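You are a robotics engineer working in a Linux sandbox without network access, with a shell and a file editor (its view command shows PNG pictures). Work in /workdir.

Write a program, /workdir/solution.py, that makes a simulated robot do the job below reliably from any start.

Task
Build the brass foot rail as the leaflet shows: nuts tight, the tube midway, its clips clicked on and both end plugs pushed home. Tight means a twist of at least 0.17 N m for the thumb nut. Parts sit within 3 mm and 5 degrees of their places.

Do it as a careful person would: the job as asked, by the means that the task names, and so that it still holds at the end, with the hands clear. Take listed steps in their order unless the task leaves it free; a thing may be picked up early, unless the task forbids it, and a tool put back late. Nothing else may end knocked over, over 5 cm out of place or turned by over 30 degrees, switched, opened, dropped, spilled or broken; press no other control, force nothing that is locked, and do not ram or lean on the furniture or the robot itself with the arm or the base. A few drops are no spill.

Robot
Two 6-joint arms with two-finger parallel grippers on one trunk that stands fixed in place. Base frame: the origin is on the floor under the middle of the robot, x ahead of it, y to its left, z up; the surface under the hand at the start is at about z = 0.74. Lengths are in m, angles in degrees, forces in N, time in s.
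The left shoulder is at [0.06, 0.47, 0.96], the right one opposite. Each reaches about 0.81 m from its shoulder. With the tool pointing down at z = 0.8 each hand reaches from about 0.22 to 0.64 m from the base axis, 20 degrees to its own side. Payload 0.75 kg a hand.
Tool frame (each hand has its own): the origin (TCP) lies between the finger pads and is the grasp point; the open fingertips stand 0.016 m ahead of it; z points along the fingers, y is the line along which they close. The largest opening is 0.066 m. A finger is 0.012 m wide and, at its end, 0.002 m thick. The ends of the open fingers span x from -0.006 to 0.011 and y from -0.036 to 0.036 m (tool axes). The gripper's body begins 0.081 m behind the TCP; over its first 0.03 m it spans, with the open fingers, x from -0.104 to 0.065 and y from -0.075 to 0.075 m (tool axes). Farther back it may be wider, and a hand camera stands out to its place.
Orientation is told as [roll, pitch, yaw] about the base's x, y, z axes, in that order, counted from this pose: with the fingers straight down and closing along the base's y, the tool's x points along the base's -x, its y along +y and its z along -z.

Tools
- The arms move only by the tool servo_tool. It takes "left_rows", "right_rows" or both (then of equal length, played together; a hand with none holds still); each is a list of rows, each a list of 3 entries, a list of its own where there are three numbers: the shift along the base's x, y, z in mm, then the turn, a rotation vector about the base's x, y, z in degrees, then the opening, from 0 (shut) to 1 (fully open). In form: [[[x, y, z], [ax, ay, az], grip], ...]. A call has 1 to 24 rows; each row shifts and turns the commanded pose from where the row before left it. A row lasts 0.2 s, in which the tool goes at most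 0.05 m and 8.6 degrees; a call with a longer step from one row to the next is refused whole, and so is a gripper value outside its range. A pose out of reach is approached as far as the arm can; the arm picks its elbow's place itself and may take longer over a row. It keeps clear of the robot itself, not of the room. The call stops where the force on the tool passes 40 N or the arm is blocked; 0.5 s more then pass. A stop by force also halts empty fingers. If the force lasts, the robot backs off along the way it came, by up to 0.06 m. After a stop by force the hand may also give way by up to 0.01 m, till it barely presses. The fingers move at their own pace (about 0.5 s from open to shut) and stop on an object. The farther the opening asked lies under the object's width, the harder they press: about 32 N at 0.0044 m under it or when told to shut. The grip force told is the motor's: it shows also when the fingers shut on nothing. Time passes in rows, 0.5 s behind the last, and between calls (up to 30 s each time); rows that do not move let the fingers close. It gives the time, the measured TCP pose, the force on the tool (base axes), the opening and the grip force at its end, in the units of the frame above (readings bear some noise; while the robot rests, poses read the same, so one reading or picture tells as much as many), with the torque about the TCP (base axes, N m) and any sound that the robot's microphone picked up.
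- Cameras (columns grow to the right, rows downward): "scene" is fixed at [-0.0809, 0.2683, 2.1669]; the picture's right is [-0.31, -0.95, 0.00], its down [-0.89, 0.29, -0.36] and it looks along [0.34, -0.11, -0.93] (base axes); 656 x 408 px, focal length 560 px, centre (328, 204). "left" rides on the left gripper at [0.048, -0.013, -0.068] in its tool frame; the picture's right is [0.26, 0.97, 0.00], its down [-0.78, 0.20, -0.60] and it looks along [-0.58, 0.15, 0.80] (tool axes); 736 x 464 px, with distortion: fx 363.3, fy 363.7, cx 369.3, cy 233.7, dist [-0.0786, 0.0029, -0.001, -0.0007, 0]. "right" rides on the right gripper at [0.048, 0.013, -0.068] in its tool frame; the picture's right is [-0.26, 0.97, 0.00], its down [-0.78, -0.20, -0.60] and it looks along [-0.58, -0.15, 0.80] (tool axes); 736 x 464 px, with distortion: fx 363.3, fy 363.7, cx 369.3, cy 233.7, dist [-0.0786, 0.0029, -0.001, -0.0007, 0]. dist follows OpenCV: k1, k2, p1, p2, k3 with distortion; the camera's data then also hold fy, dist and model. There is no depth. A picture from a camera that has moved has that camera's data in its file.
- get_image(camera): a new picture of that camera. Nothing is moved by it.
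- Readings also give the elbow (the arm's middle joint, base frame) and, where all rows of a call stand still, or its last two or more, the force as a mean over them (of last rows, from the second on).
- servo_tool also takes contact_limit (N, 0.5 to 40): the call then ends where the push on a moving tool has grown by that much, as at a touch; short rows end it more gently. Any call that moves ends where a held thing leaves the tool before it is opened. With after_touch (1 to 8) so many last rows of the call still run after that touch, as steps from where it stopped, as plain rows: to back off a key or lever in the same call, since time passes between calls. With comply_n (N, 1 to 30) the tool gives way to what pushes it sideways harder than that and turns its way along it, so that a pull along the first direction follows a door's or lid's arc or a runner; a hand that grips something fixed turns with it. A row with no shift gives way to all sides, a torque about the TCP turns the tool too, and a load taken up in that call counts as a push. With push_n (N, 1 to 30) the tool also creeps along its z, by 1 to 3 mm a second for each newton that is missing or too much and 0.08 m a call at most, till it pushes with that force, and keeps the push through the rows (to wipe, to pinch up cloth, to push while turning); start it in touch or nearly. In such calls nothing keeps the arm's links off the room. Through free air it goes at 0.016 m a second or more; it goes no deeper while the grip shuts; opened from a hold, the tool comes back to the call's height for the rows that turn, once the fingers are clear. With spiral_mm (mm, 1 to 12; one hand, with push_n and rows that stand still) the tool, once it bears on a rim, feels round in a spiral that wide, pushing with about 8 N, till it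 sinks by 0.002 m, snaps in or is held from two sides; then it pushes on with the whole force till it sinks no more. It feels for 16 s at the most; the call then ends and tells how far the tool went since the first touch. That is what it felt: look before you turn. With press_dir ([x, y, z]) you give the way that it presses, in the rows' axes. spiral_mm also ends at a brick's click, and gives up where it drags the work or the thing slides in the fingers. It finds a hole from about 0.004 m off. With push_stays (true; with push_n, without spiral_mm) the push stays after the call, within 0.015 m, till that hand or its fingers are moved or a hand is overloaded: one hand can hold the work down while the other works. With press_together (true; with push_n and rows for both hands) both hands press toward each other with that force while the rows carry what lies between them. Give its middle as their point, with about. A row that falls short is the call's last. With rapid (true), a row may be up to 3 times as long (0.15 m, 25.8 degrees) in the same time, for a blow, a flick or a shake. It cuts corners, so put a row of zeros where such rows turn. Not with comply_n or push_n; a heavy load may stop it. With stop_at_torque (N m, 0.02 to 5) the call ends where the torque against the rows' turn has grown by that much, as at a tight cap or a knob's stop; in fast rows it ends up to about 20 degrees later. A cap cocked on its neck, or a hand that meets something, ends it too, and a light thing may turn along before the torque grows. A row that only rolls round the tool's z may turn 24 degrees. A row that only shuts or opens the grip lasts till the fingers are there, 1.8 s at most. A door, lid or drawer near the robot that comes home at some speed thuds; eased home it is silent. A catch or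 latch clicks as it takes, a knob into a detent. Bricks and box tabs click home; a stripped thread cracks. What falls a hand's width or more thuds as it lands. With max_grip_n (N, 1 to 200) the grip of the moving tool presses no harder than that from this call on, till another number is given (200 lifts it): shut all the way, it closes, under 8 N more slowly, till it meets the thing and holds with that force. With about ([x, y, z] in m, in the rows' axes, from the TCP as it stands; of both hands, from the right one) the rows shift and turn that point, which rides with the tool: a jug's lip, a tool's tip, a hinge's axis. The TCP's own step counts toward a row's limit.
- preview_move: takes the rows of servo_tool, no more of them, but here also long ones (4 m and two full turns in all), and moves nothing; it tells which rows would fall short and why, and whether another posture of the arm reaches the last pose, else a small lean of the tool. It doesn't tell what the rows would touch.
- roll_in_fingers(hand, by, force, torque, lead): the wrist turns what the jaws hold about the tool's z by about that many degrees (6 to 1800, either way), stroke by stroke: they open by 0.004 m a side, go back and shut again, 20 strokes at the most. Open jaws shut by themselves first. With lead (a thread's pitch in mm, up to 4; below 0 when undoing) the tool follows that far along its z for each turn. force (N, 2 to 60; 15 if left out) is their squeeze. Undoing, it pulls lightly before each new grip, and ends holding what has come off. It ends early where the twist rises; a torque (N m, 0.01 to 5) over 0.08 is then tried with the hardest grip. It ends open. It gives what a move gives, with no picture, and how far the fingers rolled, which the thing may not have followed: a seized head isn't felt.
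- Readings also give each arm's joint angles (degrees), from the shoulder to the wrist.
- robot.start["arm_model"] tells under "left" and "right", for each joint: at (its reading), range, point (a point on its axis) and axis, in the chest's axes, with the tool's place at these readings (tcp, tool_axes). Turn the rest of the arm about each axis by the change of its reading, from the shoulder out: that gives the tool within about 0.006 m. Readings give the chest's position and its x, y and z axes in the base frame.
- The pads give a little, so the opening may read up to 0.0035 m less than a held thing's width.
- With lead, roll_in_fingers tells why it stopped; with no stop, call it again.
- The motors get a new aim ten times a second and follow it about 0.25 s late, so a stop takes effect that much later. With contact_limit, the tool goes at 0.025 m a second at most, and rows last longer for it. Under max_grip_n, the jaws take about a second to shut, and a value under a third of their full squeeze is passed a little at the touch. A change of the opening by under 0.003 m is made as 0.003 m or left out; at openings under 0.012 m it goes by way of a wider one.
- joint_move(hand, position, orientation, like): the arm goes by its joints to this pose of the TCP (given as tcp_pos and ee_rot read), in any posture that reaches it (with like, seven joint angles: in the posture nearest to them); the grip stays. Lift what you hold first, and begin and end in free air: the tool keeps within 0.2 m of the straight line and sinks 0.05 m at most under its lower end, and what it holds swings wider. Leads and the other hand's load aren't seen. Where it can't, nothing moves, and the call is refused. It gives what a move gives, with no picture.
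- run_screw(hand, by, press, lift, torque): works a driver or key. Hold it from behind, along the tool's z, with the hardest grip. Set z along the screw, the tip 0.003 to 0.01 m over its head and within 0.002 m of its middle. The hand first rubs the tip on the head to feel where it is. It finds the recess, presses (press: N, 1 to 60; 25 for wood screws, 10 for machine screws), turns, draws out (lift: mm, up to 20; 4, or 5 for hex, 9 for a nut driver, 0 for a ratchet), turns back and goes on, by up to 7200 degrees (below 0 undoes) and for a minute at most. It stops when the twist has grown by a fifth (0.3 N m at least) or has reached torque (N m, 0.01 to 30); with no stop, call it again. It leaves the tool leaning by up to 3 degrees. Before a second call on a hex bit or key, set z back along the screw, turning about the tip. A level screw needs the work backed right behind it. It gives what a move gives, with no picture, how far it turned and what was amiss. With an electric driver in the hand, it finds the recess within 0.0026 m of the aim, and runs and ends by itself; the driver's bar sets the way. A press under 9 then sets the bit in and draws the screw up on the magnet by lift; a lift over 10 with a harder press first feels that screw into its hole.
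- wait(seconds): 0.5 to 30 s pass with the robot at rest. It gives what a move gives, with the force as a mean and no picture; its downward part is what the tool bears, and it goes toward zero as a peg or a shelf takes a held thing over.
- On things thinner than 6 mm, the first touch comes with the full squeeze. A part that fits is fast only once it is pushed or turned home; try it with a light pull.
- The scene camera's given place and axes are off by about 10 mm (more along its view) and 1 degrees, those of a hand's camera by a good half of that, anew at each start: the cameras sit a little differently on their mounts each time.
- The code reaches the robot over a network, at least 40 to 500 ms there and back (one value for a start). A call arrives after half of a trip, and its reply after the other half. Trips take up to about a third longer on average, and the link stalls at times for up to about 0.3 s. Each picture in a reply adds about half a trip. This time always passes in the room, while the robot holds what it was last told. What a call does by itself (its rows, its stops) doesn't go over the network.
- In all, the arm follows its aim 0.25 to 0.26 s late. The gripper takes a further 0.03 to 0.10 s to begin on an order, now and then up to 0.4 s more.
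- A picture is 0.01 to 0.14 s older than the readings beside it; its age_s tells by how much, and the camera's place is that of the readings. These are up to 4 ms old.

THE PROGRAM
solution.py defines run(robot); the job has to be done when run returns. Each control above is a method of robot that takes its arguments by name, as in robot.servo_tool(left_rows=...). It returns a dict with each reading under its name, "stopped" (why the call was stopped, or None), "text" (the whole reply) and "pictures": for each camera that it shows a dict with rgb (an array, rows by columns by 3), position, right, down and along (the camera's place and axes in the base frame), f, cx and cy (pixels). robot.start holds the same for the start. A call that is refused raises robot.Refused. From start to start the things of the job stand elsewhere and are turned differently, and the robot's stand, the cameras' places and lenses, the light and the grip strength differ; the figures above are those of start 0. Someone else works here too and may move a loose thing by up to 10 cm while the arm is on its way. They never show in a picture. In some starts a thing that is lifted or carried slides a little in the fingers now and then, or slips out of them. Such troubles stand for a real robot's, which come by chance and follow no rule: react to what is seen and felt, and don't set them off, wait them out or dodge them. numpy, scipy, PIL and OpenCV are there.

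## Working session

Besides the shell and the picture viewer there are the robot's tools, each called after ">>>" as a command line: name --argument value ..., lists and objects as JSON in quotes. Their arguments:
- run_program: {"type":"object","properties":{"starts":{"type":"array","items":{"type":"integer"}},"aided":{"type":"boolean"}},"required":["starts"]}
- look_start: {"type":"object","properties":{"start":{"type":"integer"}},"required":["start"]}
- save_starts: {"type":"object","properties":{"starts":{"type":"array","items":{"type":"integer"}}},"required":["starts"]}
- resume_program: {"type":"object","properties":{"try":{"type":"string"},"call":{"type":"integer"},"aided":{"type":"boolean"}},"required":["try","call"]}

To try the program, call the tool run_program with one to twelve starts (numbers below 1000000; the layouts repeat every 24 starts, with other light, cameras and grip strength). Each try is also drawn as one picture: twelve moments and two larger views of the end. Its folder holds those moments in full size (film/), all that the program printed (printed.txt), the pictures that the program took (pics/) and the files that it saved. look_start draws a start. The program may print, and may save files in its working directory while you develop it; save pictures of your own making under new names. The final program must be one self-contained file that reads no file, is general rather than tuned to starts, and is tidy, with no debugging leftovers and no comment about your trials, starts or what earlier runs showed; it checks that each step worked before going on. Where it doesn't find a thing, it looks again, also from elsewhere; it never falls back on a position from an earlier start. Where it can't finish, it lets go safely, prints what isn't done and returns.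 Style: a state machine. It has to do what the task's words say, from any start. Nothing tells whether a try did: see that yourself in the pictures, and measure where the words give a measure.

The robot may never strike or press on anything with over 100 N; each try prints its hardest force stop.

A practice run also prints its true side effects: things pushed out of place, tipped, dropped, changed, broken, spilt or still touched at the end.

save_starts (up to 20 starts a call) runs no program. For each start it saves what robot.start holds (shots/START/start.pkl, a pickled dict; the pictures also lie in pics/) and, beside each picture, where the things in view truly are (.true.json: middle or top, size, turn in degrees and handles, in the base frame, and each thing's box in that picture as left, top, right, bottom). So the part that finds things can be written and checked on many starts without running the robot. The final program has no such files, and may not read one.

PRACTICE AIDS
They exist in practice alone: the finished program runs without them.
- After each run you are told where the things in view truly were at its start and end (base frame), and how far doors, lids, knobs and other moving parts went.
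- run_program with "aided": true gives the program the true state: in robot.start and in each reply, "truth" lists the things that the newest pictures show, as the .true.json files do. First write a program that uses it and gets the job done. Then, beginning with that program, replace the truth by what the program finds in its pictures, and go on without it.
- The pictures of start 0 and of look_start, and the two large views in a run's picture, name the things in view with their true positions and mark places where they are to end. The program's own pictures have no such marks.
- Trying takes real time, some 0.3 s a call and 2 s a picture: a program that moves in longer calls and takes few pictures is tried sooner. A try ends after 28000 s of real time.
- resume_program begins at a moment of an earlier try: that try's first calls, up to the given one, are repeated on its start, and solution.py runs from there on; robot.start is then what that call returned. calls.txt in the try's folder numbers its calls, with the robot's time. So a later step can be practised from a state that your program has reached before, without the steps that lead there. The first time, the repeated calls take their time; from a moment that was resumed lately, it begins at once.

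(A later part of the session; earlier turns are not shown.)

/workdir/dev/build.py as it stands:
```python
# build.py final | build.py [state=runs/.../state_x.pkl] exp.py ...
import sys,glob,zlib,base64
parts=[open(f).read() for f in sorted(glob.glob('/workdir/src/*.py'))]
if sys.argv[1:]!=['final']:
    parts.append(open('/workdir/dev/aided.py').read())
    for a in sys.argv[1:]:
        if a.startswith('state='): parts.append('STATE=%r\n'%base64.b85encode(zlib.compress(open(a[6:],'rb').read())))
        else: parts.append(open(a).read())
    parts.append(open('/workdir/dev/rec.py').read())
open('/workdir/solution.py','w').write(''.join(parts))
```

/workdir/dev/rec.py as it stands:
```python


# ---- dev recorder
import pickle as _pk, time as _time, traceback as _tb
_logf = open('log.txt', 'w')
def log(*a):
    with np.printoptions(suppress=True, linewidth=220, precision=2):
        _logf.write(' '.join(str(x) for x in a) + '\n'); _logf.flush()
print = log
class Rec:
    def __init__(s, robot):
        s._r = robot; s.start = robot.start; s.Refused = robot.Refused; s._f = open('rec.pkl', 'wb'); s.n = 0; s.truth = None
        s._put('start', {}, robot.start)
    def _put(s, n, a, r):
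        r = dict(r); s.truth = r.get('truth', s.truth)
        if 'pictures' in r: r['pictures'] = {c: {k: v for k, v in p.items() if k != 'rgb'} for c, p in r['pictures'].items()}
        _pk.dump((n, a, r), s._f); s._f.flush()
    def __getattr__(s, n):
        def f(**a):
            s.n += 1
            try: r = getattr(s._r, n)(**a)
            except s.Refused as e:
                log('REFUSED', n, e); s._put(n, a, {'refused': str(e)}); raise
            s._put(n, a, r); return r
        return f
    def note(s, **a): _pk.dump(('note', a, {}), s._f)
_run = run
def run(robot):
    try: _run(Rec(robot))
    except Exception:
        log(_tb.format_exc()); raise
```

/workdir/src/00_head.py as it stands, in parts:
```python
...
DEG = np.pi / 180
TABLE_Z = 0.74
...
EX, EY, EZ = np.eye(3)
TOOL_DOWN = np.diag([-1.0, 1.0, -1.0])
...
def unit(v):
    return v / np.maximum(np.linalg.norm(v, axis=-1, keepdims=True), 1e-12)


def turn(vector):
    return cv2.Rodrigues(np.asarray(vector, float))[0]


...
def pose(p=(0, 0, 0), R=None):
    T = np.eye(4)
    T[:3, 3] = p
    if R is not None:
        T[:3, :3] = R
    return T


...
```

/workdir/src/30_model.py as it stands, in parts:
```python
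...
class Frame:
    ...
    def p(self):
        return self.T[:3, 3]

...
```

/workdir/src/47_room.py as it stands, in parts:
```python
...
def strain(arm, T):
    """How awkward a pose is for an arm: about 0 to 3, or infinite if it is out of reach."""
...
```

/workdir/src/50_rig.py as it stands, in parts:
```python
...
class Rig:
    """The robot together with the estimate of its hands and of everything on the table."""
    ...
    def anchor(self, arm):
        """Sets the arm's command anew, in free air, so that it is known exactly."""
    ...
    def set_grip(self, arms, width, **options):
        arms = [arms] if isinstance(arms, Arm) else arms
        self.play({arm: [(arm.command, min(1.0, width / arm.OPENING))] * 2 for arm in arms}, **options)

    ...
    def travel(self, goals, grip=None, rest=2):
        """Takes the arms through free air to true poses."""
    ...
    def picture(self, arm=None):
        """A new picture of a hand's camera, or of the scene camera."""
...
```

```bash
cd /workdir; for f in lib fake sim st t12 t18 truths replay mont; do echo "#### $f"; cat dev/$f.py; done; ls shots/9 shots/9/pics; ls v | head -50
```

```text
#### lib
import glob,pickle,sys,time
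for _f in sorted(glob.glob('/workdir/src/*.py')): exec(compile(open(_f).read(),_f,'exec'))
np.set_printoptions(suppress=True,linewidth=200,precision=2)
def campose(d): return pose(d['position'],Rotation.from_matrix(np.c_[d['right'],d['down'],d['along']]).as_matrix())
def draw(pic,outlines,sc=2,crop=None,rot=True):
    im=cv2.resize(pic.rgb[:,:,::-1].astype(np.uint8),None,fx=sc,fy=sc,interpolation=cv2.INTER_CUBIC)
    P=[]
    for o in outlines:
        if o.picture is not pic: continue
        px=o.now(); P.append(px)
        tr=getattr(o,'trust',o.weight)/o.weight
        for p,t in zip(px,tr):
            c=(0,255,0) if t>.5 else (0,0,255)
            cv2.circle(im,tuple(np.round(((p+.5)*sc-.5)*16).astype(int)),int(16*(.6 if sc<3 else 1)),c,-1,cv2.LINE_AA,4)
    if crop and P:
        P=np.vstack(P); c=((P.min(0)+P.max(0))/2*sc).astype(int)
        x=int(np.clip(c[0]-crop[0]//2,0,im.shape[1]-crop[0])); y=int(np.clip(c[1]-crop[1]//2,0,im.shape[0]-crop[1]))
        im=im[y:y+crop[1],x:x+crop[0]]
    return cv2.rotate(im,cv2.ROTATE_180) if rot else im
def grid(ims,cols,f='/workdir/v/a.png'):
    ims=list(ims)
    while len(ims)%cols: ims.append(np.zeros_like(ims[0]))
    cv2.imwrite(f,np.vstack([np.hstack(ims[i:i+cols]) for i in range(0,len(ims),cols)]))
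def colours(pic):
    g=np.stack(np.meshgrid(np.arange(4,pic.width,12),np.arange(4,pic.height,12)),-1).reshape(-1,2)
    T=pic.camera.T; d,s,_=cast([],T[:3,3],pic.rays(g)@T[:3,:3].T); pic.sort_colours(g[s==TABLE])
KIND={'oak block':'block','rail bracket':'bracket','brass tube':'tube','end plug':'plug','thumb nut':'nut','saddle clip':'clip'}
def truepose(t):
    k=KIND[t['name']]
    return flat_pose(t['centre'][0],t['centre'][1],t['foot_top_z'][0],t['yaw']*DEG+(np.pi/2 if k=='tube' else 0))

def toolpose(r,h): return pose(r[h+'_tcp_pos'],Rotation.from_euler('xyz',r[h+'_ee_rot'],degrees=True).as_matrix()@TOOL_DOWN)
def loadrec(d):
    out=[]; f=open(d+'/rec.pkl','rb')
    while True:
        try: out.append(pickle.load(f))
        except (EOFError,pickle.UnpicklingError): return out
def withrgb(d,n,c,p):
    import os
    return {**p,'rgb':cv2.imread(f'{d}/pics/{n:03d}_{c}.png')[:,:,::-1]}
def loadrec(d):
    import os
    out=[]; f=open(d+'/rec.pkl','rb'); files={c:sorted(glob.glob(f'{d}/pics/*_{c}.png'),key=lambda s:int(os.path.basename(s).split('_')[0])) for c in ('left','right','scene')}; k={c:0 for c in files}
    while True:
        try: e=pickle.load(f)
        except (EOFError,pickle.UnpicklingError): return out
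        for c,p in e[2].get('pictures',{}).items():
            p['file']=files[c][k[c]] if k[c]<len(files[c]) else None; k[c]+=1
        out.append(e)
def withrgb(p): return {**p,'rgb':cv2.imread(p['file'])[:,:,::-1]}
#### fake
# a kinematic stand-in robot (no pictures) to catch crashes and time the planner
exec(open('/workdir/dev/lib.py').read()); exec(open('/workdir/dev/truths.py').read()); exec(open('/workdir/dev/aided.py').read())
log=print
def fake_rig(s):
    class R: pass
    r=R(); r.start=pickle.load(open(f'/workdir/shots/{s}/start.pkl','rb')); rig=Rig(r)
    for t in things(s):
        if t['name'] in KIND:
            p=Part(rig.model,KIND[t['name']]); p.put(truepose(t),[0]*6); rig.parts.append(p)
    tube=[p for p in rig.parts if p.kind=='tube'][0]
    rig.board=b=Part(rig.model,'board'); b.put(flat_pose(tube.p[0]+.18,tube.p[1],TABLE_Z,np.pi/2),[0]*6); rig.parts.append(b)
    return rig
#### sim
# crude stand-in robot: kinematics + flat rendering, only to catch crashes.  python3 dev/sim.py START
import sys,os,pickle,json,runpy,numpy as np,cv2
os.makedirs('/tmp/sim',exist_ok=True); os.chdir('/tmp/sim')
G=runpy.run_path('/workdir/solution.py'); globals().update({k:v for k,v in G.items() if not k.startswith('__')}); exec(open('/workdir/dev/truths.py').read())
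COL={TABLE:(165,140,105),WALNUT:(100,80,78),OAK:(215,165,105),BRASS:(170,130,55),STEEL:(140,142,148),BLACK:(45,45,48),ANY:(50,40,30)}
class Sim:
    class Refused(Exception): pass
    def __init__(s,n):
        s.start=st=pickle.load(open(f'/workdir/shots/{n}/start.pkl','rb')); s.truth=st['truth']=things(n); s.t=0
        s.K={h:Linkage(st['arm_model'][h],np.array([0,0,.96])) for h in HANDS}
        s.T={h:pose(st[h+'_tcp_pos'],Rotation.from_euler('xyz',st[h+'_ee_rot'],degrees=True).as_matrix()@TOOL_DOWN) for h in HANDS}; s.C=dict(s.T); s.w={h:.066 for h in HANDS}; s.held={h:None for h in HANDS}
        s.mount={h:inv(s.T[h])@camera_pose(st['pictures'][h]) for h in HANDS}
        s.B=[[KIND[t['name']],truepose(t)] for t in s.truth if t['name'] in KIND]; tb=[b for b in s.B if b[0]=='tube'][0][1]
        s.B.append(['board',flat_pose(tb[0,3]+.18,tb[1,3],.74,np.pi/2)])
    def reply(s):
        r={'stopped':None,'text':'','clock':s.t}
        for h in HANDS:
            r.update({h+'_tcp_pos':s.T[h][:3,3].tolist(),h+'_ee_rot':Rotation.from_matrix(s.T[h][:3,:3]@TOOL_DOWN).as_euler('xyz',degrees=True).tolist(),h+'_gripper_width':s.w[h],h+'_wrist_force':[0,0,0],h+'_wrist_torque':[0,0,0],h+'_joint angles':[0]*7,h+'_grasp_force':0})
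        return r
    def follow(s,h):
        q=s.K[h].inverse(s.C[h]); c=q+Lag().expected(s.K[h].weight_moments(q),0); f=Lag.USUAL[:,2]; s.T[h]=s.K[h].forward(np.clip(s.K[h].inverse(s.T[h]),c-f,c+f))
        if s.held[h]: s.held[h][0][1]=s.T[h]@s.held[h][1]
    def servo_tool(s,left_rows=None,right_rows=None,**k):
        for h,rows in zip(HANDS,(left_rows,right_rows)):
            assert rows is None or 1<=len(rows)<=24
            for d,a,g in rows or ():
                assert norm(d)<=50 and (norm(a)<=(25.8 if k.get('rapid') else 8.6) or norm(a)<=24 and norm(d)<1e-3) and 0<=g<=1,(d,a,g)
                s.C[h]=moved(s.C[h],np.r_[np.array(d)*MM,np.array(a)*DEG]); s.follow(h); w=g*.066
                if s.held[h] and w>s.w[h]+.001: s.held[h]=None
                if not s.held[h]:
                    s.w[h]=w
                    for b in s.B[:-1]:
                        L=inv(s.T[h])@b[1]; P=carry(L,SHAPES[b[0]].points); P=P[(np.abs(P[:,0]-.004)<.04)&(np.abs(P[:,2]-.004)<.02)&(np.abs(P[:,1])<.034)]
                        if len(P) and SHAPES[b[0]].distance(carry(inv(L),[PAD]))[0]<.01 and np.ptp(P[:,1])>w: s.held[h]=(b,L); s.w[h]=np.ptp(P[:,1])-.0015; break
        s.t+=.6+.2*len(left_rows or right_rows); return s.reply()
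    def joint_move(s,hand,position,orientation,like=None):
        s.C[hand]=pose(position,Rotation.from_euler('xyz',orientation,degrees=True).as_matrix()@TOOL_DOWN); s.follow(hand); s.t+=1; return s.reply()
    def wait(s,seconds): s.t+=seconds; return s.reply()
    def roll_in_fingers(s,**k): return s.reply()
    def get_image(s,camera):
        d=dict(s.start['pictures'][camera]); T=camera_pose(d) if camera=='scene' else s.T[camera]@s.mount[camera]; pic=Picture(d,None)
        im=np.zeros(d['rgb'].shape,np.uint8); im[:]=COL[TABLE]; L=unit(np.array([.3,.4,.8]))
        bodies=sorted(s.B,key=lambda b:(b[0]!='board',b[1][2,3]))+([] if camera=='scene' else [[k,s.T[camera]@pose(EY*sg*s.w[camera]/2)] for k,sg in(('finger+',1),('finger-',-1))])
        for k,B in bodies:
            S=SHAPES[k]; P=carry(inv(T)@B,S.triangles.reshape(-1,3)); px=pic.project(P).clip(-3000,3000).reshape(-1,3,2); P=P.reshape(-1,3,3); n=unit(np.cross(P[:,1]-P[:,0],P[:,2]-P[:,0]))
            for i in np.argsort(-P[:,:,2].mean(1)-9*(np.arange(len(P))<12)):
                if n[i]@P[i,0]<0 and P[i,:,2].min()>.004: cv2.fillConvexPoly(im,np.round(px[i]*16).astype(np.int32),(np.array(COL[S.stuff[i]])*(.75+.3*(T[:3,:3]@n[i])@L)).tolist(),cv2.LINE_8,4)
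        d.update(rgb=cv2.GaussianBlur(im,(0,0),.8),position=T[:3,3],right=T[:3,0],down=T[:3,1],along=T[:3,2]); s.t+=.2
        return {'pictures':{camera:d},'truth':s.truth}
sim=Sim(int(sys.argv[1])); G['run'](sim); sys.stdout.write(f'sim time {sim.t:.0f}\n')
#### st
exec(open('/workdir/dev/lib.py').read()); exec(open('/workdir/dev/aided.py').read()); log=print
import zlib,base64
class _R: pass
def state(f): return load_state(_R(),base64.b85encode(zlib.compress(open(f,'rb').read())))
#### t12
exec(open('/workdir/dev/fake.py').read())
for s in map(int,sys.argv[1:]):
    rig=fake_rig(s)
    for kind,z in (('block',.02),('bracket',.038)):
        P=sorted([p for p in rig.parts if p.kind==kind],key=lambda p:p.p[1])
        for part,side in zip(P,(-1,1)):
            goal=rig.board.T@pose((side*.135,0,z)); room=rig.room(part)
            finish=lambda arm,hold: best_reach(arm,room,part.kind,goal,hold,hold.width+.012)[0]+hold.cost
            out=''
            for i in range(3):
                t0=time.time(); leg=plan_leg(rig,part,finish)
                if leg is None: out+=' NONE'; break
                out+=f' | {leg.arm.name} lean {leg.hold.lean} x{leg.hold.point[0]*1e3:.0f} cost {leg.cost:.1f} t {time.time()-t0:.1f}'
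                if leg.rest is None: break
                out+=f' -> {(leg.rest[:3,3]*1e3).round()} {yaw_of(leg.rest)/DEG:.0f}'; part.put(leg.rest,[0]*6)
            print(s,kind,side,out); part.put(goal,[0]*6)
#### t18
exec(open('/workdir/dev/fake.py').read())
for s in (0,1,4,7,9,10,11,13):
    rig=fake_rig(s); B=rig.board.T
    for kind,z in (('block',BLOCK_Z),('bracket',BRACKET_Z)):
        for p,side in zip([p for p in rig.parts if p.kind==kind],(-1,1)): p.put(B@pose((side*.135,0,z)),[0]*6)
    nut=[p for p in rig.parts if p.kind=='nut'][0]; out=f'{s:2d} {B[0,3]:.2f} {B[1,3]:+.3f}'; t0=time.time()
    for x in (-.185,-.085,.085,.185):
        try:
            k=plan_stroke(rig,nut,B@pose((x,0,PLATE_Z))); P=k.poses(B@pose((x,0,PLATE_Z)),.05)
            out+=f' | {k.arm.name[0]} lean {k.hold.lean:3d} span {(k.last-k.first)/DEG:3.0f} c {k.cost:4.1f} gap {min(rig.room(nut).finger_gap(T,STROKE_OPENING) for T in P)*1e3:4.1f}'
        except Trouble: out+=' | NONE'
    print(out,round(time.time()-t0,1))
#### truths
import json
def things(s):
    TR={}
    for c in ('scene','left','right'):
        for t in json.load(open(f'/workdir/shots/{s}/pics/000_{c}.true.json'))['things']: TR[tuple(t['centre'])]=t
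    return list(TR.values())
#### replay
# replay.py RUNDIR [exp.py ...]: runs the current src + experiment on the recorded replies; MEAS list gets (call, picture, outlines, found)
import sys,os,glob,pickle
os.makedirs('/tmp/rp',exist_ok=True)
exec(open('/workdir/dev/lib.py').read())
def log(*a):
    if VERB: print(*a)
VERB=True
class End(Exception): pass
class Replay:
    class Refused(Exception): pass
    def __init__(s,d):
        s.R=[e for e in loadrec(d) if e[0]!='note']; s.n=0; s.i=0; s.truth=None; s.start=s.fix(s.R[0][2])
    def fix(s,r):
        r=dict(r); s.truth=r.get('truth',s.truth)
        if 'pictures' in r: r['pictures']={c:withrgb(p) if p['file'] else p for c,p in r['pictures'].items()}
        return r
    def __getattr__(s,n):
        def f(**a):
            s.n+=1; s.i+=1
            if s.i>=len(s.R) or s.R[s.i][0]!=n: raise End(f'{s.i} {n}')
            if 'refused' in s.R[s.i][2]: raise s.Refused(s.R[s.i][2]['refused'])
            return s.fix(s.R[s.i][2])
        return f
    def note(s,**a): pass
MEAS=[]
def replay(d,files,hook=None,state=None):
    g=globals()
    exec(open('/workdir/dev/aided.py').read(),g)
    if state:
        import zlib,base64; g['STATE']=base64.b85encode(zlib.compress(open(state,'rb').read()))
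    for f in files: exec(compile(open(f).read(),f,'exec'),g)
    g['save_state']=lambda rig,name:None
    rb=Replay(os.path.abspath(d)); old=Rig.measure
    def measure(self,picture,bodies,*a,**k):
        if hook: hook(self,rb,picture,bodies,'before')
        f=old(self,picture,bodies,*a,**k)
        if hook: hook(self,rb,picture,bodies,f)
        return f
    Rig.measure=measure
    try: run(rb)
    except (End,Trouble) as e: print('end',repr(e))
    Rig.measure=old
#### mont
import sys,cv2,numpy as np
out=sys.argv[1]; cols=int(sys.argv[2]); sc=float(sys.argv[3])
ims=[cv2.imread(f) for f in sys.argv[4:]]
h=max(i.shape[0] for i in ims); w=max(i.shape[1] for i in ims)
L=[]
for i,f in zip(ims,sys.argv[4:]):
    a=np.zeros((h,w,3),np.uint8); a[:i.shape[0],:i.shape[1]]=i
    a=cv2.resize(a,None,fx=sc,fy=sc,interpolation=cv2.INTER_AREA if sc<1 else cv2.INTER_CUBIC)
    cv2.putText(a,f[-28:],(3,12),cv2.FONT_HERSHEY_SIMPLEX,0.4,(0,255,0),1)
    L.append(a)
while len(L)%cols: L.append(np.zeros_like(L[0]))
cv2.imwrite(out,np.vstack([np.hstack(L[i:i+cols]) for i in range(0,len(L),cols)]))
shots/9:
pics
start.pkl

shots/9/pics:
000_left.json
000_left.png
000_left.true.json
000_right.json
000_right.png
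000_right.true.json
000_scene.json
000_scene.png
000_scene.true.json
a.png
b.png
c.png
```

View /workdir/start0/pics/000_scene.png

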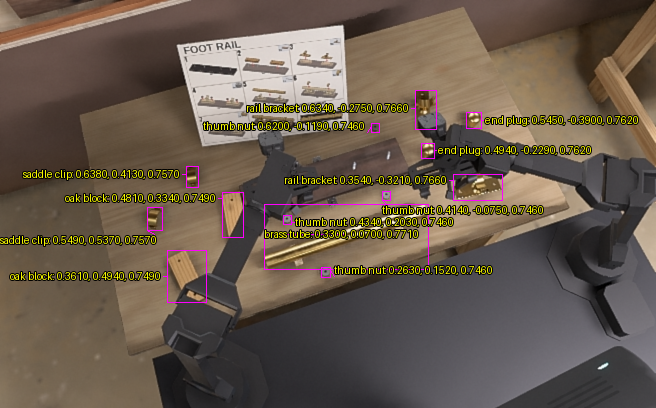

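```bash
cd /workdir; ls runs; python3 - <<'E'
import json
d=json.load(open('shots/9/pics/000_scene.true.json'))
print({k:v for k,v in d.items() if k!='things'})
for t in d['things']: print(t)
E
cat dev/t11.py dev/t10.py | head -60
```

```text
002_start1
004_start0
005_start0
005_start1
005_start2
005_start3
006_start0
007_start2
007_start6
007_start9
008_start9
009_start9
010_start9
011_start9
012_start9
013_start9
014_start9
015_start9
016_start9
017_start9
018_start9
019_start9
020_start9
021_start9
022_start9
023_start9
024_start9
025_start9
026_start9
027_start9
{'time_s': 0.0}
{'name': 'oak block', 'centre': [0.392, 0.429, 0.749], 'size': [0.14, 0.05, 0.019], 'yaw': 0.0, 'tilt': 0, 'foot_top_z': [0.74, 0.759], 'box': [118, 148, 148, 215]}
{'name': 'rail bracket', 'centre': [0.635, -0.364, 0.766], 'size': [0.128, 0.056, 0.052], 'yaw': 103.0, 'tilt': 0, 'foot_top_z': [0.74, 0.792], 'box': [472, 66, 532, 102]}
{'name': 'oak block', 'centre': [0.372, 0.273, 0.749], 'size': [0.14, 0.05, 0.019], 'yaw': -91.0, 'tilt': 0, 'foot_top_z': [0.74, 0.759], 'box': [172, 180, 241, 207]}
{'name': 'rail bracket', 'centre': [0.306, -0.294, 0.766], 'size': [0.128, 0.056, 0.052], 'yaw': 120.0, 'tilt': 0, 'foot_top_z': [0.74, 0.792], 'box': [442, 220, 492, 256]}
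{'name': 'brass tube', 'centre': [0.28, 0.02, 0.771], 'size': [0.038, 0.038, 0.44], 'yaw': 180.0, 'tilt': 90, 'foot_top_z': [0.752, 0.79], 'box': [215, 226, 432, 252]}
{'name': 'end plug', 'centre': [0.499, -0.29, 0.762], 'size': [0.038, 0.038, 0.045], 'yaw': -101.0, 'tilt': 0, 'foot_top_z': [0.74, 0.785], 'box': [462, 133, 482, 153]}
{'name': 'end plug', 'centre': [0.315, -0.42, 0.762], 'size': [0.038, 0.038, 0.045], 'yaw': -88.0, 'tilt': 0, 'foot_top_z': [0.74, 0.785]}
{'name': 'thumb nut', 'centre': [0.229, 0.016, 0.746], 'size': [0.022, 0.021, 0.012], 'yaw': -89.0, 'tilt': 0, 'foot_top_z': [0.74, 0.752], 'box': [319, 259, 330, 270]}
{'name': 'thumb nut', 'centre': [0.333, -0.052, 0.746], 'size': [0.022, 0.021, 0.012], 'yaw': 180.0, 'tilt': 0, 'foot_top_z': [0.74, 0.752], 'box': [353, 211, 364, 222]}
{'name': 'thumb nut', 'centre': [0.386, -0.043, 0.746], 'size': [0.022, 0.021, 0.012], 'yaw': -55.0, 'tilt': 0, 'foot_top_z': [0.74, 0.752], 'box': [350, 186, 360, 198]}
{'name': 'thumb nut', 'centre': [0.527, -0.344, 0.746], 'size': [0.022, 0.021, 0.012], 'yaw': -105.0, 'tilt': 0, 'foot_top_z': [0.74, 0.752], 'box': [489, 128, 500, 139]}
{'name': 'saddle clip', 'centre': [0.449, 0.285, 0.757], 'size': [0.024, 0.056, 0.034], 'yaw': -25.0, 'tilt': 0, 'foot_top_z': [0.74, 0.774]}
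{'name': 'saddle clip', 'centre': [0.562, 0.336, 0.757], 'size': [0.024, 0.056, 0.034], 'yaw': 148.0, 'tilt': 0, 'foot_top_z': [0.74, 0.774], 'box': [172, 97, 184, 107]}
{'name': 'leaflet', 'centre': [0.689, 0.015, 0.873], 'size': [0.42, 0.193, 0.265], 'yaw': -94.0, 'tilt': 0, 'foot_top_z': [0.74, 1.005], 'box': [225, 0, 448, 107]}
exec(open('/workdir/dev/lib.py').read())
U=np.repeat([MM,DEG],3)
for st in (9,2,6):
  R=loadrec(f'runs/007_start{st}'); start=R[0][2]; K={h:Linkage(start['arm_model'][h],np.array([0,0,.96])) for h in HANDS}
  for H in HANDS:
    X=[];prev=None
    for name,a,r in R[1:]:
        if name=='note' and a['h']==H:
            h=H; qc=K[h].inverse(a['cmd']); qr=K[h].inverse(toolpose(last,h)); mh,mf=K[h].weight_moments(qr)
            tau=K[h].jacobian(qr).T@np.r_[last[h+'_wrist_force'],last[h+'_wrist_torque']]
            if prev is not None and a['tag'] in('big','small','dither','still','wait'): X.append((qr-qc,tau,mh,mf,qc-prev,a['tag'],qr))
            prev=qc
        elif name not in('get_image','note'): last=r
    d,tau,mh,mf,dc=[np.array([x[i] for x in X]) for i in range(5)]; tag=np.array([x[5] for x in X]); qr=np.array([x[6] for x in X])
    s=f'{st} {H}\n'
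    for j in range(6):
        A=np.c_[d[:,j],np.ones(len(d)),mh[:,j],mf[:,j]]; c=np.linalg.lstsq(A,tau[:,j],rcond=None)[0]; e=tau[:,j]-A@c
        m=(np.abs(dc[:,j])>1.9*DEG); B=np.c_[np.sign(dc[m,j]),np.ones(m.sum()),mh[m,j]]; b=np.linalg.lstsq(B,d[m,j]/DEG,rcond=None)[0]; e2=d[m,j]/DEG-B@b
        bt=np.linalg.lstsq(B[:,:2],tau[m,j],rcond=None)[0]; e3=tau[m,j]-B[:,:2]@bt
        s+=f'  j{j} tau~ kp {c[0]:.1f} c {c[1]:.2f} mh {c[2]:.2f} mf {c[3]:.2f} rms {e.std():.3f} of {tau[:,j].std():.3f} | dead {-b[0]:.2f} c {b[1]:.2f} mh {b[2]:.2f} rms {e2.std():.2f} | fric {-bt[0]:.2f} c {bt[1]:.2f} rms {e3.std():.2f}\n'
    print(s,end='')
exec(open('/workdir/dev/lib.py').read())
U=np.repeat([MM,DEG],3); ALL=[]
for st in (9,2,6):
    R=loadrec(f'runs/007_start{st}'); start=R[0][2]; K={h:Linkage(start['arm_model'][h],np.array([0,0,.96])) for h in HANDS}; prev={}
    for name,a,r in R[1:]:
        if name=='note':
            h=a['h']; qc=K[h].inverse(a['cmd']); qr=K[h].inverse(toolpose(last,h))
            if h in prev:
                mh,mf=K[h].weight_moments(qc)
                ALL.append(dict(st=st,h=h,tag=a['tag'],qc=qc,qr=qr,dc=qc-prev[h][0],dr=qr-prev[h][1],mh=mh,mf=mf,F=last[h+'_wrist_force'],g=gap(a['cmd'],toolpose(last,h))))
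            prev[h]=qc,qr
        elif name!='get_image': last=r
pickle.dump(ALL,open('dev/servo.pkl','wb'))
for e in ALL[:64]:
    if e['tag']: print(f"{e['tag']:7s}",'dc',(e['dc']/DEG).round(0).astype(int),'r-c',(e['qr']-e['qc'])/DEG,'m',(e['mh'][1:5]*1e3).round().astype(int))
```

```bash
cd /workdir; cat > dev/e15.py <<'E'
def view_of(arm, target, distance, swing=0.0):
    bearing = np.arctan2(*(target - arm.linkage.shoulder)[1::-1]) + swing
    options = []
    for lean in range(20, -41, -10):
        R = turn(EZ * bearing) @ TOOL_DOWN @ turn(EY * lean * DEG)
        T = pose(target - R @ (unit(arm.mount[:3, :3] @ [0, -0.25, 1]) * distance + arm.mount[:3, 3]), R)
        options.append((strain(arm, T) + ((lean - 20) / 40) ** 2, T))
    return min(options, key=lambda option: option[0])
VIEWS=((.36,.42,.35,0),(.55,.38,.35,40),(.52,.14,.35,0),(.30,.14,.35,-20),(.52,.2,.28,75),(.5,.25,.28,-50))
def run(robot):
    rig=Rig(robot)
    for a in rig.arms: rig.anchor(a)
    for i,(x,y,d,s) in enumerate(VIEWS):
        V={a:view_of(a,np.array([x,a.side*y,TABLE_Z]),d,a.side*s*DEG) for a in rig.arms}
        log(i,[(round(c,2),T[:3,3]) for c,T in V.values()])
        log(rig.travel({a:V[a][1] for a in V}))
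        if i==0:
            rig.picture()
            for w in (.04,.02,.066):
                rig.set_grip(rig.arms,w)
                if w<.06:
                    for a in rig.arms: rig.picture(a)
        for a in rig.arms: rig.picture(a)
E
python3 dev/build.py dev/e15.py && python3 dev/sim.py 9 && cat /tmp/sim/log.txt; python3 - <<'E'
import pickle,numpy as np
for s in range(24):
    st=pickle.load(open(f'/workdir/shots/{s}/start.pkl','rb')); p=st['pictures']['scene']
    print(s,np.round(p['position'],2),np.round(p['along'],2),round(p['f']),p['rgb'].shape[:2],round(st['pictures']['left']['f']),end=' | ' if s%2==0 else '\n')
E
```

```text
sim time 26
0 [(0.0, array([0.37, 0.4 , 1.01])), (0.0, array([ 0.37, -0.4 ,  1.01]))]
None
1 [(0.09, array([0.53, 0.34, 1.01])), (0.09, array([ 0.53, -0.34,  1.01]))]
None
2 [(0.25, array([0.44, 0.17, 1.  ])), (0.25, array([ 0.44, -0.17,  1.  ]))]
None
3 [(0.0, array([0.28, 0.13, 1.01])), (0.0, array([ 0.28, -0.13,  1.01]))]
None
4 [(0.27, array([0.51, 0.17, 0.94])), (0.28, array([ 0.51, -0.17,  0.94]))]
None
5 [(0.02, array([0.49, 0.24, 0.94])), (0.02, array([ 0.49, -0.24,  0.94]))]
None
0 [-0.08  0.27  2.17] [ 0.34 -0.11 -0.93] 560 (408, 656) 363 | 1 [-0.03 -0.11  2.16] [ 0.31  0.02 -0.95] 560 (408, 656) 363
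2 [ 0.02 -0.24  2.16] [ 0.27  0.2  -0.94] 560 (408, 656) 363 | 3 [0.18 0.05 1.91] [ 0.26 -0.03 -0.97] 560 (408, 656) 363
4 [0.07 0.12 1.87] [ 0.33 -0.12 -0.94] 441 (408, 656) 363 | 5 [0.22 0.19 1.91] [ 0.13 -0.13 -0.98] 411 (408, 656) 363
6 [0.26 0.06 1.86] [ 0.21 -0.08 -0.98] 560 (408, 656) 363 | 7 [ 0.14 -0.12  1.91] [ 0.33  0.02 -0.94] 556 (408, 656) 363
8 [0.17 0.13 1.92] [ 0.27 -0.08 -0.96] 501 (408, 656) 363 | 9 [ 0.13 -0.    1.89] [ 0.19  0.   -0.98] 548 (408, 656) 363
10 [0.09 0.05 1.96] [ 0.36 -0.09 -0.93] 560 (408, 656) 363 | 11 [ 0.1  -0.01  1.83] [ 0.26  0.13 -0.96] 458 (408, 656) 363
12 [0.15 0.02 1.86] [ 0.21 -0.13 -0.97] 366 (408, 656) 363 | 13 [0.02 0.15 2.15] [ 0.33 -0.03 -0.94] 560 (408, 656) 363
14 [0.06 0.29 1.84] [ 0.35 -0.19 -0.92] 433 (408, 656) 363 | 15 [0.08 0.35 2.17] [ 0.24 -0.23 -0.94] 555 (408, 656) 363
16 [ 0.   -0.16  1.89] [ 0.37  0.14 -0.92] 550 (408, 656) 363 | 17 [0.19 0.07 1.89] [ 0.26  0.01 -0.97] 551 (408, 656) 363
18 [ 0.21 -0.19  1.91] [ 0.2   0.02 -0.98] 560 (408, 656) 363 | 19 [ 0.31 -0.09  1.86] [ 0.15  0.06 -0.99] 490 (408, 656) 363
20 [0.1  0.25 1.84] [ 0.34 -0.12 -0.93] 553 (408, 656) 363 | 21 [0.19 0.08 1.91] [ 0.25 -0.02 -0.97] 560 (408, 656) 363
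22 [-0.03 -0.67  1.95] [ 0.32  0.54 -0.78] 560 (408, 656) 363 | 23 [ 0.02 -0.38  1.65] [ 0.39  0.45 -0.8 ] 537 (408, 656) 363
```

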